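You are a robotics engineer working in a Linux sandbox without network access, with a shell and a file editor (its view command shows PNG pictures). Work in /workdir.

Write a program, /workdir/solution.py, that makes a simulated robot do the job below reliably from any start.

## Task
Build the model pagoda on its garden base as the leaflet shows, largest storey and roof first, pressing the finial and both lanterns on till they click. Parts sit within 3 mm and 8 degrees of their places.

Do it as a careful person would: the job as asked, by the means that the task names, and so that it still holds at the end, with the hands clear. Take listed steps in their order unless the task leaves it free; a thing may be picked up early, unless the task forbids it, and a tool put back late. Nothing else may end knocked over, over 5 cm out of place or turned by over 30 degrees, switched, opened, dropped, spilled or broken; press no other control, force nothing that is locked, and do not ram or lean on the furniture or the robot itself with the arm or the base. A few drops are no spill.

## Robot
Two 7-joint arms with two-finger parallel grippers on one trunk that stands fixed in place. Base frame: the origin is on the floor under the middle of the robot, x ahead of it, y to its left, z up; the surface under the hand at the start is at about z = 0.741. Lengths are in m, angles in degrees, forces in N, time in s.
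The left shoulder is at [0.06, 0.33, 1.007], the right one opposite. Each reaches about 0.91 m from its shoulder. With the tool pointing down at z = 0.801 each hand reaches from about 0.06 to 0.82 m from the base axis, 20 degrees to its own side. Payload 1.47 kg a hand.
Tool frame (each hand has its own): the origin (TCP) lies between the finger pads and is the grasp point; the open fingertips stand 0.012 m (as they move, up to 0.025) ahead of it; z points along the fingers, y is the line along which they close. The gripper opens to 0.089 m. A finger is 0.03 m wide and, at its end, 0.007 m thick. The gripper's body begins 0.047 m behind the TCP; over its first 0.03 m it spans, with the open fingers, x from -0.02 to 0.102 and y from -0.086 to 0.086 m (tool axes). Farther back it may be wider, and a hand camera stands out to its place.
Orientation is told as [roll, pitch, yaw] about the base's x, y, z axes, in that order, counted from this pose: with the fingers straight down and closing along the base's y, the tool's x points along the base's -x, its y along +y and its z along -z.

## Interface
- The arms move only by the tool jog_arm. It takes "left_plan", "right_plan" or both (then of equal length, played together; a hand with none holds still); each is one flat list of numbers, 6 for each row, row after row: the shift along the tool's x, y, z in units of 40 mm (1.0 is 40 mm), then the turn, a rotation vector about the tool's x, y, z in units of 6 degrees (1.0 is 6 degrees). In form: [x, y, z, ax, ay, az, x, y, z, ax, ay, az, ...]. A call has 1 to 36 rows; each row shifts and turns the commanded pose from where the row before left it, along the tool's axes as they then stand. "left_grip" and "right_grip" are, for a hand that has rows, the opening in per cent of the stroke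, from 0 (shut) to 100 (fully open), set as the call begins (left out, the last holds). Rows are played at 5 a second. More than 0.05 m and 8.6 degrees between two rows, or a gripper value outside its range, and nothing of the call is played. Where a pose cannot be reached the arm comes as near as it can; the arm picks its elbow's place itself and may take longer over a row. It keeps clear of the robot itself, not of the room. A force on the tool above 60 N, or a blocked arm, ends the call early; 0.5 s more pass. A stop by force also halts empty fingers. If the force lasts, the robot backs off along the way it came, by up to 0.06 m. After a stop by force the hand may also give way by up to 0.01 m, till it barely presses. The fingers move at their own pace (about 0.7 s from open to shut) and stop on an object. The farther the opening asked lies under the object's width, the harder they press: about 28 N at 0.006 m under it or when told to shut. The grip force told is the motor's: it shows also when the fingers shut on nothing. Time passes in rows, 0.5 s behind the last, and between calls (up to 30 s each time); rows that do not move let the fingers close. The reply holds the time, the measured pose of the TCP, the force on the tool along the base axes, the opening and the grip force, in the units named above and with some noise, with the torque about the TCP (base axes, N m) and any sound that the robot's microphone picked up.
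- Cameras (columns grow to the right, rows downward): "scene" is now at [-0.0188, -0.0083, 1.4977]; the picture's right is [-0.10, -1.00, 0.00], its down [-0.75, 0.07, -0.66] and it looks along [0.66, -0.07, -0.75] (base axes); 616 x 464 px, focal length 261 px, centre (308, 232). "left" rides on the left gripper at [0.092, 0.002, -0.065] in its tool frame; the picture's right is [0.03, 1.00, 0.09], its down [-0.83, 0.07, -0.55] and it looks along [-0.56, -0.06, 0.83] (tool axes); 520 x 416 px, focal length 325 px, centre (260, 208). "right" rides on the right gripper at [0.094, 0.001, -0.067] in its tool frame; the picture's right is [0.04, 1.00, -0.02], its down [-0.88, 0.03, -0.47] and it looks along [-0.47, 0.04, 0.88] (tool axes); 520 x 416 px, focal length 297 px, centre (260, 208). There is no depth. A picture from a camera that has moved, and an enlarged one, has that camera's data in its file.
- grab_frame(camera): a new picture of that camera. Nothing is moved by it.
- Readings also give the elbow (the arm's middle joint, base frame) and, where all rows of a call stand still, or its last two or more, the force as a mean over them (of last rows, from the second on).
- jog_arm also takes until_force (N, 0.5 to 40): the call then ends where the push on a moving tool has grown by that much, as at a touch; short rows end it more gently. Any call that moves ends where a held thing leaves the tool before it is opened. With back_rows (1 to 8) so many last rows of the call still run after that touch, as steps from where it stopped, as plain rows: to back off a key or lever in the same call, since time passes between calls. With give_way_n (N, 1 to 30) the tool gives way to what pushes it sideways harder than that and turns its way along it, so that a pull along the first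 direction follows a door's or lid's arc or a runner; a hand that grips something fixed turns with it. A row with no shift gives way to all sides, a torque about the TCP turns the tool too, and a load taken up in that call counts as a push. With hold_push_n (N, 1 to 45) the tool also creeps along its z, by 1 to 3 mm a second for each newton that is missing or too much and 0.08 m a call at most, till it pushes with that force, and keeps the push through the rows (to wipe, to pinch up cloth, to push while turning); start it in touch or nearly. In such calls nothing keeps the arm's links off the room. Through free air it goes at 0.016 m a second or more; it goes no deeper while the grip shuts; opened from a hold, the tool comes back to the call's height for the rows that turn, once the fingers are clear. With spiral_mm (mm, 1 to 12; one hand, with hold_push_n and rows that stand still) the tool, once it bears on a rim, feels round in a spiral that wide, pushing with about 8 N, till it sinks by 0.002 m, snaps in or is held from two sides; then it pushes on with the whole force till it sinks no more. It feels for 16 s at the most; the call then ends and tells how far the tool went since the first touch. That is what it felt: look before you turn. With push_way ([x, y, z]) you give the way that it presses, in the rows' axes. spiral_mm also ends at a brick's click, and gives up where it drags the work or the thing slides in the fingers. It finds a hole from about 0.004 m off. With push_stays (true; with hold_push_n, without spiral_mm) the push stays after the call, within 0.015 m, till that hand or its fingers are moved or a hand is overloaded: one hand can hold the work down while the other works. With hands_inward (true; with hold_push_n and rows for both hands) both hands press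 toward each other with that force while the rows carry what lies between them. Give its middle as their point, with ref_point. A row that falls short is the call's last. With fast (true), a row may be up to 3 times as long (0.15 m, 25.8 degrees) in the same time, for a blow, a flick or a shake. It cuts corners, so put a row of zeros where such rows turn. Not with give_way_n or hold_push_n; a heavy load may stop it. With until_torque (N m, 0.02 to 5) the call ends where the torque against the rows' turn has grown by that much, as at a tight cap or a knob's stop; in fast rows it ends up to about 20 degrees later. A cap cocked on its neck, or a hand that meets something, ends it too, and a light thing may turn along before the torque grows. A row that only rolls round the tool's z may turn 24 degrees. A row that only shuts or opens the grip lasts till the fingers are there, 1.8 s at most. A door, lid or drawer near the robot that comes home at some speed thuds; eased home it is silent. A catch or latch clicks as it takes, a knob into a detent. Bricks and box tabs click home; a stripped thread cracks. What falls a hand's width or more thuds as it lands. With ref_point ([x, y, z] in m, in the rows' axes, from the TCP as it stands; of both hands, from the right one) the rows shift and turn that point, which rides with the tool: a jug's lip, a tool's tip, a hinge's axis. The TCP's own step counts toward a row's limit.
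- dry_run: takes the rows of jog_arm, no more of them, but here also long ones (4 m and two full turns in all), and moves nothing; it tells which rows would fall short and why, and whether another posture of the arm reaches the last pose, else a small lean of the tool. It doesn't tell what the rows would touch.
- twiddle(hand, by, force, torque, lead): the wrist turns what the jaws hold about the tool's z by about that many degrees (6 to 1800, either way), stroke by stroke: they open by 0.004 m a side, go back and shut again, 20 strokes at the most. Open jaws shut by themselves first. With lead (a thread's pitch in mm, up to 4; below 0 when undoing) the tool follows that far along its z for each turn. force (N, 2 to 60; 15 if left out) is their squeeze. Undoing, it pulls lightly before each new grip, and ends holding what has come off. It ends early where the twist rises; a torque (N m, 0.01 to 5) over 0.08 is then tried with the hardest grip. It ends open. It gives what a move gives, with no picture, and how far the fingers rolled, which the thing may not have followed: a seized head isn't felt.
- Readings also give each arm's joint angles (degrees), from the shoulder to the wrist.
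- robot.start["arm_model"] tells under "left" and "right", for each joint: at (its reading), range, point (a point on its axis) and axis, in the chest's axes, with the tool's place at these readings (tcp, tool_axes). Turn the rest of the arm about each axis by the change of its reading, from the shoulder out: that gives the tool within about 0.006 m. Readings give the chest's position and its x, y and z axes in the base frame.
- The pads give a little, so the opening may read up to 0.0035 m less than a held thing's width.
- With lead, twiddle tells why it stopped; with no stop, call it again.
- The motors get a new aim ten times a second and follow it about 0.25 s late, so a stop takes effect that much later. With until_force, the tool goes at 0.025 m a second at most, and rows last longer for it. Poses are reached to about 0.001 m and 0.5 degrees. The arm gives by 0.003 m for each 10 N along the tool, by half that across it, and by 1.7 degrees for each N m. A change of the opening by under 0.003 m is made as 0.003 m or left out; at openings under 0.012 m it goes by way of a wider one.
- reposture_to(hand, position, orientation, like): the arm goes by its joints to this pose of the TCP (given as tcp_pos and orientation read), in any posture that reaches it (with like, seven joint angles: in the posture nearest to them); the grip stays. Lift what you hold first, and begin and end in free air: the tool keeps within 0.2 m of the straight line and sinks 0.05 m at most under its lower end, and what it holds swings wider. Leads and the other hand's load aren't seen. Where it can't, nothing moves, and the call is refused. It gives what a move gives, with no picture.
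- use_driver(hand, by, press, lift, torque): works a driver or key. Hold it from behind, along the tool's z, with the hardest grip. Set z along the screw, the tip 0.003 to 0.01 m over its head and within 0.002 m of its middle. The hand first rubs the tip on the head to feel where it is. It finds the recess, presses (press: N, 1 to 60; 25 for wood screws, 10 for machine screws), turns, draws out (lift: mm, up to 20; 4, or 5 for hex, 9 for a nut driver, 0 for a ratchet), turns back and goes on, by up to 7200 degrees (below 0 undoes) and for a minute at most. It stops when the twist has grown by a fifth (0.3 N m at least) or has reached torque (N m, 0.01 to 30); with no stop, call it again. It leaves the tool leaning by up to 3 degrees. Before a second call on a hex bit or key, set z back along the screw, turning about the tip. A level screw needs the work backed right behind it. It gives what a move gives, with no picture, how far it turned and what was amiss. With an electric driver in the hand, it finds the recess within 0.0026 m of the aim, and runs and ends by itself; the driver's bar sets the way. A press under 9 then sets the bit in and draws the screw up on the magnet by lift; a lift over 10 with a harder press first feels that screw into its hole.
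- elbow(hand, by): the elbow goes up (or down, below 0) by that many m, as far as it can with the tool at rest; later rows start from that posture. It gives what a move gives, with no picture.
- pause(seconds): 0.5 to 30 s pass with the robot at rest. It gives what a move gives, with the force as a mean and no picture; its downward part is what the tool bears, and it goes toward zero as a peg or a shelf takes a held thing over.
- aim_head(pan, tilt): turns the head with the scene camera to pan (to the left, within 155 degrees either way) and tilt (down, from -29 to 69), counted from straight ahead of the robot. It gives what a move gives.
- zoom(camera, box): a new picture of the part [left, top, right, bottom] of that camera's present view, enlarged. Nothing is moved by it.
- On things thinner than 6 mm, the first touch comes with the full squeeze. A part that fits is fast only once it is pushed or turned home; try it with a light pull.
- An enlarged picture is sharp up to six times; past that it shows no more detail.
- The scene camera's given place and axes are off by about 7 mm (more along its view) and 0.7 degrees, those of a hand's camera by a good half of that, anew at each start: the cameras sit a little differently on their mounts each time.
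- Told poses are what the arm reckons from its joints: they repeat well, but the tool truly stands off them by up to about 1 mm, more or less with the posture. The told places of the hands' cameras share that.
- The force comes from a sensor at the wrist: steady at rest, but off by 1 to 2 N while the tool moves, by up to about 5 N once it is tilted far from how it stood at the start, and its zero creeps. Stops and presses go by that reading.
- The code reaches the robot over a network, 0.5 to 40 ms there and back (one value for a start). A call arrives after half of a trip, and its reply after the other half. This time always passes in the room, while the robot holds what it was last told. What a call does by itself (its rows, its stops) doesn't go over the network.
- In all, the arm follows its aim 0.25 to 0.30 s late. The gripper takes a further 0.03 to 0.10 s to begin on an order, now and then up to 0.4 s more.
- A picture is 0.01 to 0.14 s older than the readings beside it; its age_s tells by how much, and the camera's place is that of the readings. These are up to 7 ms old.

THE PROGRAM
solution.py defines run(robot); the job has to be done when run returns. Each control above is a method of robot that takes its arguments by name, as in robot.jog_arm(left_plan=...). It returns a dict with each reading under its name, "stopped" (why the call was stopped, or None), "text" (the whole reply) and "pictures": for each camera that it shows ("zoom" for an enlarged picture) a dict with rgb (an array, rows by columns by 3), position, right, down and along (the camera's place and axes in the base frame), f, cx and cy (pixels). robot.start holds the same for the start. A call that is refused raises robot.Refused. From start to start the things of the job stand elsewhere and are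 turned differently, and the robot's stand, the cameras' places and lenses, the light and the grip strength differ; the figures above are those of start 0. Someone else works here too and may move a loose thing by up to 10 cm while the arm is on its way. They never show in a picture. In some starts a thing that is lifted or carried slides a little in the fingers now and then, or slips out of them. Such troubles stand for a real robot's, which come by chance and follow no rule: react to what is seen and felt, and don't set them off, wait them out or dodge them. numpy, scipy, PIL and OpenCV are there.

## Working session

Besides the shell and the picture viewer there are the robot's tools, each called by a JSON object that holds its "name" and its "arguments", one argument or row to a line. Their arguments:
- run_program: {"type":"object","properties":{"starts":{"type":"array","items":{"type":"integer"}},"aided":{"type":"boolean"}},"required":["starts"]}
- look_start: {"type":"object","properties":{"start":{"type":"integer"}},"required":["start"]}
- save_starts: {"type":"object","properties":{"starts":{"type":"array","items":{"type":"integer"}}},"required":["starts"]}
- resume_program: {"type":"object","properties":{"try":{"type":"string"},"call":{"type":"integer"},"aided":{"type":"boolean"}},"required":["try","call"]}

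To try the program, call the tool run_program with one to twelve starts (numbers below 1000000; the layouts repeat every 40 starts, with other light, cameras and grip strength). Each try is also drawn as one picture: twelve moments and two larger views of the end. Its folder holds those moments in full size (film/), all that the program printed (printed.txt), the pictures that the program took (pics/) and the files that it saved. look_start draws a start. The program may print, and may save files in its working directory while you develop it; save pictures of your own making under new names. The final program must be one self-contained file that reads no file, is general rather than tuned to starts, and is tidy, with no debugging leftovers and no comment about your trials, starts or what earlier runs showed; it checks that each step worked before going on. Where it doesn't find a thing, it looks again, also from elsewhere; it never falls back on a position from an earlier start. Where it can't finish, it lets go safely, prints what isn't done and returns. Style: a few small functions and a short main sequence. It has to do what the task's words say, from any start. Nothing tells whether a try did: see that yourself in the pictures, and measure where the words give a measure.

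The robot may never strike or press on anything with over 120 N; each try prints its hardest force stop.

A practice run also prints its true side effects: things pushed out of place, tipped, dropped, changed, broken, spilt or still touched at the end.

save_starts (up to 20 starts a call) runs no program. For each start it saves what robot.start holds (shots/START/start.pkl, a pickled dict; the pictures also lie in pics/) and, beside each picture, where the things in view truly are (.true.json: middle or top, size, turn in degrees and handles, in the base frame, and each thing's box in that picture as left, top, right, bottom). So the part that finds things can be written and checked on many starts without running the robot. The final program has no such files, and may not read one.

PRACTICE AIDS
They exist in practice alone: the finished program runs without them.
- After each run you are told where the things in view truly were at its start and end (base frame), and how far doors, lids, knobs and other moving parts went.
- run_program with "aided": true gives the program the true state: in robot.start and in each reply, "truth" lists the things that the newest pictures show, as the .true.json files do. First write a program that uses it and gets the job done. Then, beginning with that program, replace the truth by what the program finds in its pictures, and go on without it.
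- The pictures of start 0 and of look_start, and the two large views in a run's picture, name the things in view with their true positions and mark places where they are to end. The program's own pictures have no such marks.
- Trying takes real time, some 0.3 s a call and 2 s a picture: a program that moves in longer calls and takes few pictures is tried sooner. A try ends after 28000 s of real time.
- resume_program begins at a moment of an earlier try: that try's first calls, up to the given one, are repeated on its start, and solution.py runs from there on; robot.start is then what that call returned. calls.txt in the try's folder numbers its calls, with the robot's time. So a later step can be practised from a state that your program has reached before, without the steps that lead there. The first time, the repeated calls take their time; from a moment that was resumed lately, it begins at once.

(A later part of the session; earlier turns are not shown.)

```bash
cd /workdir && ls && wc -l src/*.py && cat src/e_robot.py
```

```text
bak
build.py
data
dev
ed.py
lg.py
mk.py
mont.py
pics
runs
shots
sm.sh
solution.py
src
start0
tab.py
tab2.py
   162 src/a_geometry.py
   176 src/b_shapes.py
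   187 src/c_vision.py
    99 src/c_vmatch.py
    97 src/d_kinematics.py
   266 src/e_robot.py
   155 src/f_setup.py
   178 src/g_survey.py
    99 src/h_look.py
   219 src/i_plan.py
   133 src/i_rescue.py
   316 src/j_act.py
   133 src/k_main.py
  2220 total
# ---------------------------------------------------------------- the robot

def camera_pose(picture):
    axes = np.c_[picture["right"], picture["down"], picture["along"]]
    return frame(picture["position"], Rotation.from_matrix(axes).as_matrix())


class Rig:
    """The robot with its latest readings, and the things known to be round it."""

    def __init__(self, robot):
        self.robot, self.readings, self.moved, self.clicked = robot, dict(robot.start), 0.0, False
        self.desk = self.base = self.mat = self.holder = self.leaflet = None
        self.things, self.parts, self.built = [], [], []
        self.doubted, self.unfound, self.last_seen = [], [], {}
        self.arms = [Arm(self, hand) for hand in HANDS]
        self.head = Camera(self, "scene")

    def call(self, control, **arguments):
        try:
            reply = getattr(self.robot, control)(**arguments)
        except self.robot.Refused as refusal:
            raise Trouble(f"{control} was refused: {refusal}") from None
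        self.readings.update(reply)
        heard = str(reply.get("heard"))
        self.clicked = (self.clicked or "snap" in heard or "click" in heard) and "pop" not in heard
        if control == "reposture_to":
            self.moved = reply["t"]
        for arm in self.arms:
            if arm.load:
                arm.load.pose = arm.pose @ arm.hold
        return reply

    def loose(self):
        return [part for part in self.parts if part.pose is not None and part not in self.built]

    def standing(self):
        return [self.base, self.holder, *self.built, *self.loose()]

    def forget(self, part):
        """Drops a part's pose; the arms keep off that spot till the part is found again."""
        self.last_seen[part], part.pose = part.at(part.pose), None

    def obstacles(self, without=()):
        """Boxes round the known things; the pillar, which topples at a touch, gets a wider berth while it is loose."""
        known = [self.last_seen.get(thing) if thing.pose is None else thing for thing in self.things if thing not in without]
        boxes = [thing.pose @ thing.boxes * ((1.6, 1.6, 1, 1) if thing.long and thing not in self.built else 1)
                 for thing in known if thing]
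        return np.concatenate(boxes if self.built or self.loose() else boxes + [self.base.pose @ unexplored()])


class Camera:
    def __init__(self, rig, name):
        self.rig, self.name, self.correction = rig, name, np.eye(4)
        self.green, self.grey_by_green = np.array([60, 100, 85]), np.array([2.2, 1.42, 1.6])
        self.first = rig.readings["pictures"][name]
        self.size = np.array(np.shape(self.first["rgb"])[1::-1])

    def view(self, picture):
        covers = box_faces(np.concatenate([arm.boxes() for arm in self.rig.arms]))
        return View(np.asarray(picture["rgb"], np.uint8), camera_pose(picture) @ self.correction, picture["f"],
                    np.array([picture["cx"], picture["cy"]]) - 0.5, self.green * self.grey_by_green, covers)

    def enlarged(self, whole, corner, size):
        """An enlarged picture, with its colours brought into line with the whole view's."""
        left, top, right, bottom = (int(v) for v in np.round(np.r_[corner, corner + size]))
        picture = self.rig.call("zoom", camera=self.name, box=[left, top, right, bottom])["pictures"]["zoom"]
        gain = (whole.rgb[top:bottom, left:right].mean((0, 1)) + 1) / (np.mean(picture["rgb"], (0, 1)) + 1)
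        return {**picture, "rgb": np.minimum(picture["rgb"] * gain, 255)}

    def whole(self):
        if self.rig.readings["t"] < self.rig.moved + 0.4:
            self.rig.call("pause", seconds=0.5)
        picture = self.rig.call("grab_frame", camera=self.name)["pictures"][self.name]
        rgb = np.asarray(picture["rgb"])[::4, ::4]
        if greenish(rgb).mean() > 0.03:
            self.green = np.median(rgb[greenish(rgb)], 0) + 1
        return self.view(picture)

    def doubled(self):
        """The whole view, put together from four enlarged quarters."""
        whole, half = self.whole(), self.size / 2
        rows = [[self.enlarged(whole, half * (u, v), half) for u in (0, 1)] for v in (0, 1)]
        return self.view({**rows[0][0], "rgb": np.vstack([np.hstack([p["rgb"] for p in row]) for row in rows])})

    def close_up(self, whole, point, radius):
        """An enlarged view of what the present whole view shows within a radius of the point."""
        size = self.size * np.clip(2.2 * radius / whole.pixel_size(point) / self.size[1], 1 / 6, 1)
        return self.view(self.enlarged(whole, np.clip(whole.project(point) - size / 2, 0, self.size - size), size))


class Arm:
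    def __init__(self, rig, hand):
        self.rig, self.hand, self.camera = rig, hand, Camera(rig, hand)
        chest = frame(rig.readings["chest position"], np.array(rig.readings["chest axes"]).T)
        self.kinematics = Kinematics(rig.readings["arm_model"][hand], chest)
        self.side = np.sign(self.kinematics.points[0, 1])
        self.home = frame(self.kinematics.points[0] + (0.3, 0.07 * self.side, 0.1)) @ attitude(0)
        self.home_posture = self.kinematics.solve([self.home])[0][0]
        self.mount = inverse(self.pose) @ camera_pose(self.camera.first)
        self.aim, self.load, self.hold = self.pose, None, None

    def reading(self, name):
        return np.array(self.rig.readings[f"{self.hand}_{name}"])

    @property
    def pose(self):
        axes = Rotation.from_euler("xyz", self.reading("orientation"), degrees=True).as_matrix()
        return frame(self.reading("tcp_pos"), axes) @ turn("y", 180)

    @property
    def width(self):
        return float(self.reading("width"))

    @property
    def eye(self):
        return (self.pose @ self.mount)[:3, 3]

    @property
    def other(self):
        return next(arm for arm in self.rig.arms if arm is not self)

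    def outward(self, point):
        return bearing(point - self.kinematics.points[0])

    def carried_boxes(self):
        boxes = hand_boxes(self.width)
        return np.concatenate([boxes, self.hold @ self.load.boxes]) if self.load else boxes

    def boxes(self):
        links = self.kinematics.link_boxes([self.reading("joint angles")])[0][0]
        return np.concatenate([links, self.pose @ hand_boxes(self.width)])

    def gaps(self, postures, keep_off=()):
        """For each posture, the gap between each obstacle and the arm with its load; and the tool's pose."""
        links, tools = self.kinematics.link_boxes(postures)
        moving = np.concatenate([links, tools[:, None] @ self.carried_boxes()], 1)
        return np.c_[clearances(moving, self.rig.obstacles([self.load]), 35 * MM),
                     clearances(moving, np.array([*self.other.boxes(), *keep_off]), 55 * MM) - 20 * MM], tools

    def effort(self, poses, fixed):
        """How awkward it is to reach each pose, with the other arm at home; infinite if it cannot be done."""
        postures, reached = self.kinematics.solve(poses)
        links, tools = self.kinematics.link_boxes(postures)
        parked = self.other.kinematics.link_boxes([self.other.home_posture])[0][0]
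        reached &= (self.kinematics.room(postures).min(1) > 4) & (clearances(links, fixed).min(1) > 15 * MM)
        reached &= clearances(np.concatenate([links, tools[:, None] @ hand_boxes(0)[-4:]], 1),
                              np.concatenate([parked, self.other.home @ hand_boxes(OPEN)]), 0.05).min(1) > 0.04
        return np.where(reached, self.kinematics.strain(postures), np.inf)

    def route(self, goal, posture):
        """Poses and postures by which the joints can go to the goal without coming near anything."""
        nodes = [(self.pose, self.reading("joint angles")), (goal, posture)]
        for pose, seed in nodes[:2]:
            exits = [shift(-back, 0, up) @ pose for back in (0, 0.1, 0.2) for up in (0.04, 0.1, 0.2, 0.3)]
            exits += [shift(0, aside, 0.1) @ pose for aside in (-0.12, 0.12)]
            nodes += [node[:2] for node in zip(exits, *self.kinematics.solve(exits, seed)) if node[2]]
        nodes.append((self.home, self.home_posture))
        end_gaps, ends = self.gaps([nodes[0][1], posture])

        def length(a, b):
            return apart(nodes[a][0], nodes[b][0])[0] + 0.003 * np.abs(nodes[a][1] - nodes[b][1]).max()

        @functools.cache
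        def leeway(a, b):
            """What share of the wished margin is kept between two nodes; near the ends less is wished."""
            gaps, tools = self.gaps(np.linspace(nodes[a][1], nodes[b][1], 2 + int(length(a, b) / 0.012)))
            away = np.linalg.norm(tools[:, None, :2, 3] - ends[:, :2, 3], axis=2)[..., None]
            margin = min(12 * MM + 0.04 * length(a, b), 34 * MM)
            wished = np.minimum(margin, (end_gaps - 1.5 * MM + 0.15 * away).min(1))
            return (1 + (gaps - wished) / np.maximum(wished, 4 * MM)).min()

        for least in (1, 0.75, 0.5):
            queue, left = [(0.0, 0.0, [0])], set(range(len(nodes)))
            while queue:
                _, cost, path = heapq.heappop(queue)
                if path[-1] in left and (len(path) == 1 or leeway(*path[-2:]) >= least):
                    if path[-1] == 1:
                        DBG('  tight route', least) if least < 1 else 0
                        return [nodes[k] for k in path[1:]]
                    left.remove(path[-1])
                    for k in left:
                        onward = cost + length(path[-1], k) + 0.05
                        heapq.heappush(queue, (onward + length(k, 1), onward, path + [k]))
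        raise Trouble(f"the {self.hand} arm finds no free way")

    def travel(self, goal, detours=3):
        """Goes to a pose through free air; where the robot picks another posture on the way, the rest is planned anew."""
        postures, reached = self.kinematics.solve([goal])
        if not reached[0]:
            raise Trouble(f"the {self.hand} arm cannot reach there")
        if np.any(np.greater(apart(self.pose, goal), (2 * MM, 1))):
            for pose, posture in self.route(goal, postures[0]):
                self.reposture(pose, posture)
                if detours and np.abs(posture - self.reading("joint angles")).max() > 17:
                    return self.travel(goal, detours - 1)

    def retire(self):
        self.travel(self.home)

    def reposture(self, pose, posture):
        """Goes by the joints, in stages short enough to leave the robot no other posture or path to choose."""
        now = self.reading("joint angles")
        postures = np.linspace(now, posture, 3 + int(np.abs(posture - now).max() / 2.5))
        path = self.kinematics.chain(postures)[2]
        way = path[:, :3, 3] - path[0, :3, 3]
        swing, sag = np.linalg.norm(np.cross(way, unit(way[-1])), axis=1).max(), min(0, way[-1, 2]) - way[:, 2].min()
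        if swing > 0.16 or sag > 0.03 or np.abs(posture - now).max() > (100 if posture[5] > -20 and posture[1] > -55 else 19):
            self.reposture(path[len(path) // 2], postures[len(path) // 2])
            return self.reposture(pose, posture)
        angles = Rotation.from_matrix((pose @ turn("y", 180.001))[:3, :3]).as_euler("xyz", degrees=True)
        try:
            stopped = self.rig.call("reposture_to", hand=self.hand, position=pose[:3, 3].tolist(),
                                    orientation=angles.tolist(), like=posture.tolist())["stopped"]
            self.note_aim(pose, stopped)
        except Trouble:
            DBG('refused', self.hand, pose, now, posture, __import__('sys').exc_info()[1])
            stopped = self.follow([*path[1:-1], pose, pose])
        DBG('OTHER POSTURE', now, posture, self.reading("joint angles")) if np.abs(posture - self.reading("joint angles")).max() > 17 else 0
        if np.any(np.greater(apart(self.pose, pose), (5 * MM, 2))):
            raise Trouble(f"the {self.hand} arm did not get where it should: {stopped}")

    def note_aim(self, goal, stopped):
        """Keeps track of the commanded pose, from which the next rows count."""
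        self.aim = self.pose if stopped or apart(goal, self.pose)[0] > 2 * MM else goal

    def follow(self, poses, **options):
        """Leads the tool through these poses, one a row; tells why it was stopped, if it was."""
        for k in range(0, len(poses), 36):
            stretch = poses[k:k + 36]
            rows = np.array([untwist(inverse(a) @ b) for a, b in zip([self.aim] + stretch, stretch)])
            options[f"{self.hand}_plan"] = (rows / np.repeat([40 * MM, np.radians(6)], 3)).ravel().tolist()
            stopped = self.rig.call("jog_arm", **options)["stopped"]
            self.note_aim(stretch[-1], stopped)
            if stopped:
                return stopped
        return None

    def slide(self, goal, step=20 * MM, rest=0, **options):
        """Goes straight to a pose in rows of this length, then rests for some rows."""
        distance, degrees = apart(self.aim, goal)
        count = int(np.ceil(max(distance / step, degrees / 4, 1)))
        return self.follow([blend(self.aim, goal, min(1, (k + 1) / count)) for k in range(count + rest)], **options)

    def grip(self, width):
        self.slide(self.aim, rest=1, **{f"{self.hand}_grip": float(np.clip(width / OPEN * 100, 0, 100))})

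    def looking_at(self, point, tool, distance, below=0.0):
        """The pose with these tool axes from which the camera sees the point so far below its picture's middle."""
        return frame(point - apply(tool @ self.mount @ turn("x", -below), UP * distance)) @ tool

    def faces(self, point):
        """Whether the point lies near and in front of the hand's camera."""
        seen = apply(inverse(self.pose @ self.mount), point)
        return bool(0 < seen[2] < 0.45 and np.abs(seen[:2]).max() < 0.75 * seen[2])

    def within_reach(self, poses, keep_off=()):
        """Those of the poses that the arm can take up with room to spare."""
        postures, reached = self.kinematics.solve(poses)
        easy = np.flatnonzero(reached & (self.kinematics.strain(postures) < 0.7))
        return [poses[k] for k in easy[self.gaps(postures, keep_off)[0][easy].min(1) >= 25 * MM]]

    def headroom(self, pose):
        """The narrowest gap on the joints' straight way to a pose."""
        way = np.linspace(self.reading("joint angles"), self.kinematics.solve([pose])[0][0], 8)
        return self.gaps(way[2:])[0].min()
```

```bash
cd /workdir && cat src/h_look.py && cat src/k_main.py
```

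```text
# ---------------------------------------------------------------- looking closely

def vantage(arm, points, subjects, across=(), keep_off=()):
    """Takes the hand to where its camera sees the points clearly: from above, or across other lines of sight."""
    centre = (points.min(0) + points.max(0)) / 2
    poses = [arm.looking_at(centre, attitude(arm.outward(centre) + heading, tilt) @ turn("z", roll), distance, -8)
             for distance in (0.17, 0.23, 0.3, 0.4) for heading in range(-60, 61, 30) for tilt in range(0, 101, 20)
             for roll in (0, -60, 60)]
    screens = box_faces(np.concatenate([arm.other.boxes()] + [thing.pose @ thing.boxes for thing in arm.rig.standing()
                                                              if thing not in subjects]))

    def worth(pose):
        eye = pose @ arm.mount
        sight, seen = centre - eye[:3, 3], apply(inverse(eye), points[::1 + len(points) // 60])
        clear = first_hit(apply(inverse(eye), screens), seen / seen[:, 2:])[0] > seen[:, 2] - 8 * MM
        slant = min([min(np.sin(np.radians(angle(sight, line))), 0.94) for line in across] or [-unit(sight)[2] ** 3])
        return (clear.mean() + 0.02) * slant / (np.linalg.norm(sight) + 0.25 + 0.0006 * apart(pose, arm.pose)[1])

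    best = sorted(((worth(pose), pose) for pose in arm.within_reach(poses, keep_off)), key=first)[-20:]
    for _, pose in sorted(best, key=lambda one: -one[0] * (0.15 + max(arm.headroom(one[1]), -10 * MM)))[:8]:
        with contextlib.suppress(Trouble):
            return arm.travel(pose)
    raise Trouble(f"the {arm.hand} camera cannot get a view of the {subjects[0].name}")


def share_in_view(rig, thing, view):
    points = thing.points()
    return (view.inside(view.project(points)) & seen_from(view, points, covers_of(view, thing, rig.things), 5 * MM)).mean()


def presence(rig, part, camera, whole):
    """How well a camera's present view bears a part out at its place; in doubt, an enlarged one decides."""
    (focus, radius), spreads = part.handle(), (2, 2, 1, 1, 1, 4)
    score = settle(rig, part.at(part.pose), [whole], spreads) * (radius > 12 * whole.pixel_size(focus))
    if score < FAINT:
        view = camera.close_up(whole, focus, radius + 10 * MM)
        score = max(score, settle(rig, part.at(part.pose), [view], spreads))
        SNAP('presence', [view], [part], rig)
    DBG('  presence', camera.name, part.name, score) if score < FAINT or camera is rig.head else 0
    return score


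def check_neighbours(rig, part, camera, whole):
    """Forgets the place of any loose part near this one that the view should show there but does not."""
    for other in rig.loose():
        near = other is not part and np.linalg.norm((other.centre() - part.centre())[:2]) < 0.17
        if near and share_in_view(rig, other, whole) > 0.8 and presence(rig, other, camera, whole) < ABSENT:
            DBG('gone', other.name)
            rig.forget(other)


def track(rig, part, views, pivot, spreads):
    """Fits a part that may have slid or swung a little about a pivot's y; tells how well the views bear it out."""
    size, sway = min(part.radius / 25, 1.2 * MM), min(4, 0.25 / part.radius)
    poses = [pivot @ turn("y", k * sway) @ inverse(pivot) @ part.pose for k in sorted(range(-5, 6), key=abs)]
    offsets = ball(12 * size, size, spreads[1] * MM)[:, (0, 2, 1)] @ pivot[:3, :3].T
    rival = part.at(match(part, views, poses, offsets, size, rig.things)[1])
    scores = [settle(rig, thing, views, spreads, pivot=pivot) for thing in (part, rival)]
    if scores[1] > scores[0] + 0.04:
        DBG('  jumped', scores)
        part.pose = rival.pose
    return max(scores)


def nearer_arm(rig, part):
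    return min(rig.arms, key=lambda arm: np.linalg.norm(arm.home[:3, 3] - part.centre()))


def inspect(rig, part):
    """Finds just how a loose part lies, from two close views."""
    arm = nearer_arm(rig, part)
    arm.other.retire()
    supposed = part.at(part.pose)
    wholes, views, (focus, radius), across = [], [], part.handle(), [part.pose[:3, 2]] * int(part.long)
    for _ in range(2):
        vantage(arm, part.points()[np.linalg.norm(part.points() - focus, axis=1) < radius + MM], [part], across)
        wholes.append(arm.camera.whole())
        views.append(arm.camera.close_up(wholes[-1], focus, radius + 15 * MM))
        across.append(focus - views[-1].pose[:3, 3])
        if len(views) == 1:
            check_neighbours(rig, part, arm.camera, wholes[0])
    if part.long:
        score = track(rig, part, views + wholes, frame(focus), (2, 2, 3, 1, 1, 1))
    else:
        rivals = [part, part.at(guess(rig, part, views, under(rig, part))[1])]
        finds = [(settle(rig, rival, views), rival.pose) for rival in rivals]
        if max(finds, key=first)[0] < SURE:
            finds += [guess_askew(rig, part, views, pose) for _, pose in finds]
            DBG('  askew', finds)
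        score, part.pose = max(finds, key=first)
    axis = part.pose[:3, 2]
    if part.shape.period == ROUND:
        part.pose = frame(part.pose[:3, 3]) @ turn("z", bearing(axis)) @ turn("y", angle(axis, UP))
    DBG('inspect', part.name, score, part.pose)
    SNAP('inspect', views, [part], rig)
    if score < FAINT:
        part.pose = supposed.pose
        rig.forget(part)
        rig.doubted.append(supposed)
# ---------------------------------------------------------------- the job

def follow_base(rig, whole):
    """Notes any shift of the garden base, and with it of all that is built on it."""
    view, base = rig.head.close_up(whole, rig.base.centre(), 0.15), rig.base
    poses = [about(base, turn("z", yaw)) for yaw in sorted(range(-30, 31, 2), key=abs)]
    found = base.at(match(base, [view], poses, ball(0.11, 1.5 * MM), 1.5 * MM, rig.things)[1])
    score = settle(rig, found, [view], (3, 3, 0.01, 0.01, 0.01, 2))
    DBG('  base', score, untwist(inverse(base.pose) @ found.pose) * np.repeat([1000, 57.3], 3))
    SNAP('base', [view], [found], rig)
    if score > FAINT and np.any(np.greater(apart(base.pose, found.pose), (1.2 * MM, 1))):
        motion = found.pose @ inverse(base.pose)
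        for thing in (base, *rig.built):
            thing.pose = motion @ thing.pose


def check_model(rig):
    """Looks the model over with the head camera; an uppermost part that is not in its place no longer counts as built."""
    for arm in rig.arms:
        arm.retire()
    whole, seats = rig.head.whole(), places(rig)
    follow_base(rig, whole)
    buried = [thing for part in rig.built for thing in (seats[part].support, seats[part].guide)]
    for part in [part for part in rig.built if part not in buried and presence(rig, part, rig.head, whole) < ABSENT]:
        if all(np.linalg.norm(other.centre() - part.centre()) > other.radius for other in rig.loose()):
            inspect(rig, part)
            if part.pose is None or not seated(part, seats[part]):
                rig.built.remove(part)
                raise Trouble(f"the {part.name} is no longer in its place")


def locate(rig, part):
    """Finds just how a part lies, and where its neighbours are."""
    for _ in range(4):
        survey(rig, part)
        inspect(rig, part)
        if all(other.pose is not None or other in rig.unfound for other in rig.parts):
            return
    survey(rig, part)


def perform(rig, part, move):
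    if np.isinf(move.cost):
        raise Trouble(f"there is no room to grip the {part.name}")
    (carry_out if move.place else nudge)(rig, move)


def will_be_boxed_in(rig, part):
    """Whether a loose part will be hard to take once the parts before it are in their places."""
    if part.pose is None or np.linalg.norm(under(rig, part) - rig.base.pose[:3, 3]) > 0.18:
        return False
    seats, poses = places(rig), {other: other.pose for other in rig.parts[:rig.parts.index(part)]}
    for other in poses:
        other.pose = seats[other].pose()
    cost = plan(rig, part, seats[part]).cost
    for other, pose in poses.items():
        other.pose = pose
    return cost > HARD


def clear_site(rig):
    """Moves those parts away that the model would box in."""
    for part in rig.loose():
        for attempt in range(4):
            if not will_be_boxed_in(rig, part):
                break
            DBG('boxed in', part.name, part.pose)
            with contextlib.suppress(Trouble):
                locate(rig, part)
                perform(rig, part, plan_rescue(rig, part, attempt / 2))


def mount(rig, part, mishaps):
    """Gets a part to its place, by as many moves as that takes, and presses it home if it is to click."""
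    place = places(rig)[part]
    for _ in range(16):
        locate(rig, part)
        if mishaps:
            check_model(rig)
        if not seated(part, place):
            move = plan(rig, part, place)
            if move.cost + 2 * max(0, mishaps - 1) > HARD and not part.long:
                rescue = plan_rescue(rig, part, mishaps)
                move = rescue if rescue.cost + 5 < move.cost + 2 * mishaps else move
            perform(rig, part, move)
            mishaps = 0
        if seated(part, place):
            if place.clicks and not rig.clicked:
                press(rig, part)
                part.pose = place.pose()
            rig.built, rig.clicked = [*rig.built, part], False
            return
    raise Trouble(f"the {part.name} could not be brought to its place")


def build(rig):
    """Mounts the parts in the leaflet's order and checks the model; a part that gives trouble is tried again."""
    mishaps = dict.fromkeys(rig.parts, 0)
    while True:
        try:
            for part in rig.parts:
                if part not in rig.built:
                    mount(rig, part, mishaps[part])
                    mishaps[part] += 1
            return check_model(rig)
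        except Trouble:
            DBG('TROUBLE', __import__('sys').exc_info()[1])
            mishaps[part] += 1
            if mishaps[part] > 6:
                raise


def twice_if_needed(step, *arguments):
    try:
        step(*arguments)
    except Trouble:
        DBG('TROUBLE', __import__('sys').exc_info()[1])
        step(*arguments)


def run(robot):
    rig = Rig(robot)
    try:
        twice_if_needed(get_ready, rig)
        twice_if_needed(survey, rig, rig.parts[0])
        clear_site(rig)
        build(rig)
    except Trouble as trouble:
        left = [name for name in kit() if name not in [part.name for part in rig.built]]
        print(f"Stopped, because {trouble}. Not done: {', '.join(left) or 'the last check'}.")
    for arm in rig.arms:
        with contextlib.suppress(Trouble):
            arm.retire()
```

```bash
cd /workdir && cat src/i_plan.py && cat src/i_rescue.py
```

```text
# ---------------------------------------------------------------- where parts go and how to hold them

HOVER = 25 * MM
PARTING = 60 * MM         # between the hands, before and after one hands a part to the other
AWKWARD, HARD = 6, 8      # costs of a move


@dataclass
class Place:
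    """Where a part is to go."""
    support: Thing
    offset: np.ndarray      # the part's pose in the support's frame
    entry: float = 0.0      # how far above that it first meets anything
    guide: Thing = None     # what it meets there, if not the support
    clicks: bool = False
    drop: float = 0.0       # how far above its seat it is let go
    slant: float = 0.0      # how much its way down leans toward the front
    gap: float = 5 * MM     # how far above the entry it is lined up, so as to be well seen

    def pose(self, height=0.0):
        pose = level(self.support.pose) @ shift(-self.slant * max(0, height - self.entry), 0, height) @ self.offset
        if self.guide:
            pose[:2, 3] += (self.guide.top() - pose[:3, 3])[:2] * np.clip(height / self.entry, 0, 1)
        return pose


def places(rig):
    """The place of each part in the model."""
    base, mm = rig.base, rig.base.mm
    left, right, steps, *tower, pole, cap, spire, tip = rig.parts
    return {left: Place(base, shift(-81.5 * mm, 48 * mm, 13.44 * mm), 5.8 * mm, clicks=True, drop=1.5 * mm),
            right: Place(base, shift(-81.5 * mm, -48 * mm, 13.44 * mm), 5.8 * mm, clicks=True, drop=1.5 * mm),
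            steps: Place(base, shift(-47.3 * mm, 0, 9.1 * mm), 3.6 * mm, drop=1 * mm, slant=0.16, gap=HOVER),
            **{part: Place(below, shift(z=below.shape.seat * mm), below.shape.entry * mm)
               for below, part in zip([base] + tower, tower)},
            pole: Place(base, shift(z=13.44 * mm), 209 * mm, tower[-2], drop=2 * mm, gap=HOVER),
            cap: Place(tower[-1], shift(z=tower[-1].shape.seat * mm), 58.5 * mm, pole, drop=7.5 * mm),
            spire: Place(cap, shift(z=cap.shape.seat * mm), 47 * mm, pole, drop=2.5 * mm),
            tip: Place(spire, shift(z=(spire.shape.seat + 2) * mm), 6.6 * mm, pole, clicks=True, drop=2 * mm)}


def shallowness(inset):
    """The cost of a hold that reaches only so far in from the pads' edges: a slight slide would end it."""
    return np.interp(inset / MM, (2, 9), (1, 0))


class Grips:
    """The ways to hold a part: tool poses in its frame, by turn about its axis and by kind of grip."""

    def __init__(self, part):
        self.part, self.turns, kinds = part, np.arange(0, 360, min(part.shape.period, 180)), []
        for group, (band, pitch) in enumerate(itertools.product(part.shape.bands, range(-140, 141, 10))):
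            width, length, low, high = np.array(band[:4]) * part.mm
            spots = np.stack(np.meshgrid(np.linspace(-0.47, 0.47, 15) * length, 0,
                                         np.linspace(-0.47, 0.47, 15) * (high - low)), -1).reshape(-1, 3)
            side, _, ahead = apply(inverse(attitude(0, pitch)), spots).T
            middle = (band[4:] or [np.eye(4)])[0] @ shift(z=(low + high) / 2)
            pads = max(1, max(length, 12 * MM) * (high - low) / (30 * 12 * MM ** 2))
            for aside, depth in itertools.product(np.arange(-12, 13, 4) * MM, np.r_[-8:0:2, 0:6, 6:19:2] * MM):
                inset = np.minimum(depth - ahead, 15 * MM - np.abs(side - aside))
                cover = np.clip(inset / (3 * MM) - 0.25, 0, 1)
                if cover.max() > 0.5 and cover.mean() * pads > 0.04:
                    weakness = 0.4 / min(cover.mean() * pads, 1) ** 0.8 + abs(cover @ spots[:, 0]) / cover.sum() / 0.01
                    weakness += abs(aside) / 0.05 + ((pitch - 10) / 100) ** 2 + shallowness(inset.max())
                    tool = middle @ attitude(0, pitch) @ shift(aside, 0, depth - fingertips(width))
                    kinds.append((tool, width, weakness, group))
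        hands = np.array([tool @ hand_boxes(width + 4 * MM) for tool, width, _, _ in kinds])
        kinds = itertools.compress(kinds, clearances(hands, part.boxes, MM).min(1) > 0.3 * MM)
        tools, self.widths, self.weakness, groups = map(np.array, zip(*kinds))
        self.tools = np.array([turn("z", degrees) @ tools for degrees in self.turns])
        _, self.leaders, self.groups = np.unique(groups, return_index=True, return_inverse=True)

    def costs(self, rig, pose, rise):
        """How ill each arm, turn and kind of grip suits the part at this pose and up to so far above it."""
        tools, fixed = pose @ self.tools, rig.obstacles([self.part])
        leaders = tools[:, self.leaders].reshape(-1, 4, 4)
        costs = np.array([(arm.effort(leaders, fixed) + arm.effort(shift(z=rise) @ leaders, fixed)) / 2
                          for arm in rig.arms]).reshape(2, len(tools), -1)[..., self.groups]
        turns, kinds = np.nonzero(np.isfinite(costs).any(0))
        costs[:, turns, kinds] += crowding(tools[turns, kinds], self.widths[kinds], 2.5 * MM, fixed)
        return costs


def backed_off(tools, distance):
    """Tool poses after rising so far, at first with the fingers sliding along what lies between them."""
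    slide, tools = unit(UP - tools[..., 2:3, 1] * tools[..., :3, 1]), tools.copy()
    tools[..., :3, 3] += UP * distance + (slide - UP) * min(distance, 15 * MM)
    return tools


def gaps_on_the_way(tools, widths, gap, fixed):
    """How near each obstacle is to the hand on its way down to each pose, with the fingers on a part or opened by a gap."""
    hands = np.array([np.concatenate([hand_boxes(round(width + 2 * more, 4)), hand_boxes(round(width, 4))[:2]])
                      for width, more, _ in np.broadcast(widths, gap, tools[:, 0, 0])]).reshape(-1, 18, 4, 4)
    gaps = np.full((len(tools), len(fixed)), 10 * MM)
    for rise, spare in np.array([(0, 0), (12, 0), (30, 4), (60, 4)]) * MM:
        free = gaps.min(1) > -2 * MM
        moving = backed_off(tools[free], rise)[:, None] @ hands[free]
        gaps[free] = np.minimum(gaps[free], clearances(moving, fixed, 10 * MM + spare) - spare)
    return gaps


def crowding(tools, widths, gap, fixed):
    gaps = gaps_on_the_way(tools, widths, gap, fixed)
    return np.where(gaps.min(1) < 0.3 * MM, np.inf, 1.5 * ((1 - gaps / (10 * MM)) ** 4).sum(1))


@dataclass
class Move:
    """A part's way from where it lies to a place."""
    cost: float
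    part: Thing
    arm: Arm
    tool: np.ndarray            # in the part's frame
    width: float
    place: Place = None
    push: np.ndarray = None     # the way of a shove, which has no place
    onward: "Move" = None       # what the other hand does with the part from that place on


def cheapest(moves):
    return min(moves, key=lambda move: move.cost, default=Move(np.inf, None, None, None, 0))


def best_move(rig, grips, pose, taking, leaving, place):
    """The cheapest grip that serves for both taking a part from a pose and leaving it at a place."""
    turns = grips.turns - grips.turns[:, None]
    unlike = np.where(turns % grips.part.shape.period, np.inf, 0)[..., None]
    moves = []
    for arm, costs in zip(rig.arms, taking[:, :, None] + leaving[:, None] + unlike + grips.weakness):
        take, leave, kind = np.unravel_index(np.argsort(costs, axis=None)[:150], costs.shape)
        ends = np.r_[shift(z=2 * HOVER) @ pose @ grips.tools[take, kind],
                     place.pose(place.entry + HOVER) @ grips.tools[leave, kind]]
        costs = costs[take, leave, kind] + 0.1 * arm.effort(ends, rig.obstacles(rig.parts)).reshape(2, -1).sum(0)
        k = costs.argmin()
        moves.append(Move(costs[k], grips.part, arm, grips.tools[take[k], kind[k]], grips.widths[kind[k]],
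                          replace(place, offset=place.offset @ turn("z", turns[take[k], leave[k]]))))
    return cheapest(moves)


def free_spots(rig, part, shunned=()):
    """Up to three spots of the mat, in its frame, where a part has room to rest."""
    spots = np.stack(np.meshgrid(np.arange(-0.08, 0.081, 0.02), np.arange(-0.34, 0.341, 0.02), 0), -1).reshape(-1, 3)
    posts = np.array([rig.mat.pose @ frame(spot) @ box(1, 1, (5, 100)) for spot in spots])[:, None]
    room = clearances(posts, np.array([*rig.obstacles([rig.desk, rig.mat]), *shunned]), 0.09).min(1) - np.abs(spots) @ (0.1, 0.03, 0)
    for _ in range(3):
        spot = spots[room.argmax()]
        if room.max() > 0.8 * part.radius:
            yield spot
        room[np.linalg.norm(spots - spot, axis=1) < 0.08] = -1


def best_hook(rig, part, arm):
    """How an arm can pinch an upturned roof between its hole and its eave, with the fingers' corners."""
    hole, depth, fixed = part.shape.hole * part.mm, 7.3 * part.mm, rig.obstacles([part])
    width = part.mesh.high[1] - hole
    pinches = np.array([turn("z", side) @ shift(-depth / np.tan(np.radians(2 * pitch)), half * (hole + width / 2), depth)
                        @ turn("y", pitch) @ shift(15 * MM * np.sign(pitch), 0, -fingertips(width))
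                        for side in range(0, 360, 90) for half in (-1, 1) for pitch in (-35, 45)])
    tools = part.pose @ pinches
    costs = arm.effort(tools, fixed) + arm.effort(shift(z=2 * HOVER) @ tools, fixed) + crowding(tools, width, 3 * MM, fixed)
    return Move(costs.min() + apart(arm.home, part.pose)[0], part, arm, pinches[costs.argmin()], width)


def best_hand_over(rig, grips, arm, leaving, place):
    """How this arm can lift an upturned roof and pass it to the other one, which leaves it at its place."""
    move, fixed = best_hook(rig, grips.part, arm), rig.obstacles([grips.part])
    leave, kind = np.unravel_index((leaving + grips.weakness).argmin(), leaving.shape)
    meetings = np.array([shift(0.47, 0, rig.mat.pose[2, 3] + 0.3) @ turn("z", yaw * arm.side) @ turn("x", tilt * arm.side)
                         @ turn("z", spin) for yaw in (-60, -30, 0, 30) for tilt in (45, 65, 85) for spin in range(0, 360, 15)])

    def effort(either, tool, away):
        return sum(either.effort(meetings @ shift(z=z) @ tool, fixed) for z in (0, away))

    costs = effort(arm, move.tool, -PARTING) + [effort(arm.other, tool, PARTING) for tool in grips.tools[:, kind]]
    costs += crowding(meetings @ shift(z=-PARTING) @ move.tool, move.width, 5 * MM, fixed)
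    take, k = np.unravel_index(costs.argmin(), costs.shape)
    place = replace(place, offset=place.offset @ turn("z", grips.turns[leave] - grips.turns[take]))
    DBG('  hand over', arm.hand, move.cost, costs.min(), leaving[leave, kind], k)
    return replace(move, cost=move.cost + costs.min() + leaving[leave, kind],
                   place=Place(rig.mat, inverse(rig.mat.pose) @ meetings[k]),
                   onward=Move(0, grips.part, arm.other, grips.tools[take, kind], grips.widths[kind], place))


def plan(rig, part, place):
    """The next move toward getting a part to its place: straight there, by way of the other hand,
    or by way of the mat and a better grip."""
    grips = Grips(part)
    leaving = grips.costs(rig, place.pose(place.drop), place.entry + HOVER)
    if part.shape.hole and part.pose[2, 2] < 0:
        return cheapest(best_hand_over(rig, grips, arm, costs, place) for arm, costs in zip(rig.arms, leaving[::-1]))
    taking = grips.costs(rig, part.pose, 2 * HOVER)
    moves = [best_move(rig, grips, part.pose, taking, leaving, place)]
    DBG('  plan', part.name, moves[0].cost, (taking + grips.weakness).min((1, 2)), (leaving + grips.weakness).min((1, 2)))
    if moves[0].cost > AWKWARD and np.isfinite(taking).any() and not part.long:
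        for spot, rest in itertools.product(free_spots(rig, part), part.shape.rests[:2]):
            for yaw in unlike_yaws(part, rest, 90):
                stop = Place(rig.mat, resting(part, spot, yaw, rest))
                resting_there = grips.costs(rig, stop.pose(), 2 * HOVER)
                moves.append(best_move(rig, grips, part.pose, taking, resting_there, stop))
                moves[-1].cost += best_move(rig, grips, stop.pose(), resting_there, leaving, place).cost
                DBG('  via', stop.pose(), moves[-1].cost)
    return cheapest(moves)


def plan_press(rig, part):
    """How the edges of the fingers, a little apart, can bear on both sides of a part's point."""
    width, fixed = 6.5 * part.mm, rig.obstacles([part])
    ways = list(itertools.product(range(0, 360, 15), (0, 90, -90), (0, 10, -10, 20, -20)))
    tools = np.array([frame(part.top()) @ attitude(heading, tilt + lean)
                      @ shift(15 * MM * np.sign(tilt), 0, 12 * MM * bool(tilt) - fingertips(width))
                      for heading, tilt, lean in ways])
    costs = [arm.effort(tools, fixed) + arm.effort(shift(z=2 * HOVER) @ tools, fixed) for arm in rig.arms]
    costs += crowding(shift(z=-6 * MM) @ tools, width, 4 * MM, fixed) + np.abs(ways) @ (0, 0.003, 0.05)
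    arm, k = np.unravel_index(costs.argmin(), costs.shape)
    DBG('  press plan', arm, ways[k], costs.min())
    if np.isinf(costs.min()):
        raise Trouble(f"there is no room to press the {part.name}")
    return Move(costs.min(), part, rig.arms[arm], inverse(part.pose) @ tools[k], width)
# ---------------------------------------------------------------- getting parts out of tight spots

STRIDE = 9 * MM
RANDOM = np.random.default_rng(0)


def by_trial(point, judge):
    """The best of many tool poses with the point between the fingertips, after some rounds of small changes to the good
    ones. The judge tells which of them it keeps, with the room that each leaves, its cost and one more finding."""
    draws, tip = RANDOM.uniform((0, -35, -45, -13, -5, 2), (360, 75, 45, 13, 5, 8), (8000, 6)), shift(z=fingertips(0))
    tools = [frame(point) @ attitude(heading, tilt) @ turn("x", roll) @ frame(np.array(inside) * MM) @ inverse(tip)
             for heading, tilt, roll, *inside in draws]
    for spread in (2, 1.5, 1.2, 0.9, 0.6, 0.4, 0.2, 0):
        tools, room, costs, findings = judge(np.array(tools))
        costs = costs + np.interp(room / MM, (-50, 1, 4), (102, 1, 0))
        k, *_ = order = np.argsort(costs)
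        good = order[np.sort(np.unique(np.round(3 * tools[order, :3, :2]), axis=0, return_index=True)[1])[:int(10 + 60 * spread)]]
        best = costs[k] if room[k] > 0.3 * MM else np.inf, tools[k], findings[k]
        changes = RANDOM.normal(size=(len(good), 25, 6)) * np.repeat([MM, 0.05], 3) * spread * (np.arange(25) > 0)[:, None]
        tools = [tool @ tip @ twist(change) @ inverse(tip) for tool, some in zip(tools[good], changes) for change in some]
    DBG('  trial', best[0], 'room', room[k] * 1000, findings[k] * 1000)
    return best


def best_pinch(rig, part, fixed):
    """Any hold, at two nearly opposite points, that will do to lift a part from among these obstacles."""
    arm, points = nearer_arm(rig, part), np.linspace(*part.points()[part.mesh.edges.T], 16).reshape(-1, 3)
    points = points[np.unique(np.round(points / (1.3 * MM)), axis=0, return_index=True)[1]]

    def centred(tool):
        x, y, z = apply(inverse(tool), points).T
        inset = np.minimum(15 * MM - np.abs(x), fingertips(min(np.ptp(y), OPEN)) - z)
        low, high = y[inset > -MM].min(initial=-MM), y[inset > -MM].max(initial=MM)
        a, b = ((inset > 1.8 * MM) & (np.abs(y - end) < 0.3 * MM) for end in (low, high))
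        skew = np.hypot(x[a, None] - x[b], z[a, None] - z[b]).min(initial=1) / (high - low) + (high - low > OPEN - 15 * MM)
        depth = min(inset[a].max(initial=0), inset[b].max(initial=0))
        return skew, depth, tool @ shift(y=(low + high) / 2), min(high - low, OPEN)

    def judge(tools):
        holds = sorted(map(centred, tools), key=first)
        skews, depths, tools, widths = map(np.array, zip(holds[0], *(hold for hold in holds if hold[0] < 0.3)))
        costs = arm.effort(tools, fixed) + 4 * skews + shallowness(depths)
        return tools, gaps_on_the_way(tools, widths, 2 * MM, fixed).min(1), costs, widths

    cost, tool, width = by_trial(part.centre(), judge)
    return Move(cost, part, arm, inverse(part.pose) @ tool, width)


def plan_fetch(rig, part, shunned=()):
    """How to lift a part out of a tight spot and lay it down on a free one."""
    move, fixed = best_pinch(rig, part, rig.obstacles([part])), rig.obstacles([part])
    spins = np.array([turn("z", spin) for spin in range(0, 360, part.shape.period)])
    rest = max(part.shape.rests, key=lambda rest: (rest[2] @ spins @ part.pose[2]).max())
    stops = [Place(rig.mat, resting(part, spot, yaw, rest) @ spin, drop=drop * MM)
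             for spot in free_spots(rig, part, shunned) for yaw in range(0, 360, 30) for drop in (0, 2, 5)
             for spin in (spins if rest[2, 2] < 1 else spins[:1])]
    if not stops:
        return cheapest([])
    tools = np.array([stop.pose(stop.drop) for stop in stops]) @ move.tool
    costs = move.arm.effort(tools, fixed) + crowding(tools, move.width, 4 * MM, fixed) + [stop.drop / (2 * MM) for stop in stops]
    costs += [apart(stop.pose(), part.pose)[1] / 400 + abs(stop.offset[1, 2]) for stop in stops]
    return replace(move, cost=move.cost + 0.1 * costs.min(), place=stops[costs.argmin()])


def plan_clearing(rig, part):
    """How to lay aside the loose part that is most in the way of getting at this one."""
    others = [other for other in rig.loose() if other is not part and not other.long]
    wish = best_pinch(rig, part, rig.obstacles([part, *others]))
    tool = part.pose @ wish.tool
    gap, other = min([(gaps_on_the_way(tool[None], wish.width, 2 * MM, other.pose @ other.boxes).min(), other)
                      for other in others], key=first, default=(1, None))
    if gap > 2 * MM:
        return cheapest([])
    move = plan_fetch(rig, other, tool @ hand_boxes(wish.width))
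    return replace(move, cost=move.cost + wish.cost + 1)


def gains_along(rig, part, way):
    """How much nearer a part comes to more room with each stride that it can slide this way."""
    fixed, floor = rig.obstacles([part]), rig.mat.pose[2, 3]
    tops, strides = fixed[:, 2, 3] + np.abs(fixed[:, 2, :3]).sum(1), np.array([frame(way * k * STRIDE) for k in range(10)])
    gaps, spots = clearances(strides[:, None] @ part.pose @ part.boxes, fixed, 0.12), part.centre() + strides[:, :3, 3]
    free = (gaps > np.minimum(gaps[0], 4 * MM) - 1.5 * MM)[:, tops > part.centre()[2] - 4 * MM].all(1)
    free &= apply(inverse(rig.mat.pose), spots)[:, 0] > (-0.07 if way[0] < 0.2 else -1)
    near = np.clip(1 - gaps / np.clip(2 * (tops - floor), 0.02, 0.12), 0, 1)[:, tops > floor + MM]
    cramped = (near ** 2).sum(1) + 0.2 * ~on_mat(rig.mat, spots, 0)
    counts = 1 + np.flatnonzero(np.logical_and.accumulate(free[1:]))
    return np.maximum.accumulate(((cramped[0] - cramped[counts]) / counts)[::-1])[::-1] * counts


def best_shove(rig, part, way, gains):
    """How the shut fingers can come down behind a part and shove it this way, and how far."""
    arm, fixed = nearer_arm(rig, part), rig.obstacles([part])

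    def judge(tools):
        x, y, z = ((part.centre() - tools[:, None, :3, 3]) @ tools[:, :3, :3])[:, 0].T
        tools = tools[(np.abs(x) < 13.5 * MM) & (np.abs(y) < 5.5 * MM) & (z < fingertips(0) - 1.5 * MM)]
        starts, touching = frame(way * ((part.points() - part.centre()) @ way).min()) @ tools, np.ones(len(tools), bool)
        while touching.any():
            starts[touching] = frame(-way * 2.5 * MM) @ starts[touching]
            touching[touching] = gaps_on_the_way(starts[touching], 0, 0, part.pose @ part.boxes).min(1) < 0.5 * MM
        rooms = np.tile(gaps_on_the_way(starts, 0, 0, fixed).min(1), (len(gains), 1))
        for k in range(len(gains)):
            going = rooms[k] > (-5 * MM if k < 2 else 0)
            moved = frame(way * (k + 1) * STRIDE) @ starts[going, None] @ hand_boxes(0)
            rooms[k:, going] = np.minimum(rooms[k, going], clearances(moved, fixed, 4 * MM).min(1))
        last = np.maximum((rooms > MM).sum(0) - 1, 1)
        costs = 0.8 + 0.4 / np.maximum(gains[last], 0.01) + arm.effort(tools, fixed)
        return tools, rooms[last, range(len(last))], costs, np.c_[(starts - tools)[:, :3, 3] @ way, (last + 1) * STRIDE]

    cost, tool, (start, length) = by_trial(part.centre(), judge)
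    return Move(cost, part, arm, inverse(part.pose) @ frame(way * start) @ tool, 0, push=way * length)


def plan_nudge(rig, part):
    """The best shove along any of a few unlike ways that promise a part more room."""
    ways, moves = [(rig.mat.pose @ turn("z", degrees))[:3, 0] for degrees in range(0, 360, 15)], []
    for way, gains in sorted(((way, gains_along(rig, part, way)) for way in ways), key=lambda one: -one[1].max(initial=0)):
        if gains[1:].max(initial=0) > 0.1 and len(moves) < 3 and all(angle(way, move.push) > 50 for move in moves):
            moves.append(best_shove(rig, part, way, gains))
    return cheapest(moves)


def plan_rescue(rig, part, mishaps):
    """The next move toward freeing a part; the more often gripping it went wrong, the sooner one that lies low is shoved."""
    moves = [plan_fetch(rig, part)]
    moves[0].cost += mishaps
    if moves[0].cost > 1.6:
        moves.append(plan_clearing(rig, part))
        if part.points()[:, 2].min() < rig.base.top()[2] + 3 * MM:
            moves.append(plan_nudge(rig, part))
    DBG('  rescue', [move.cost for move in moves])
    return cheapest(moves)
```

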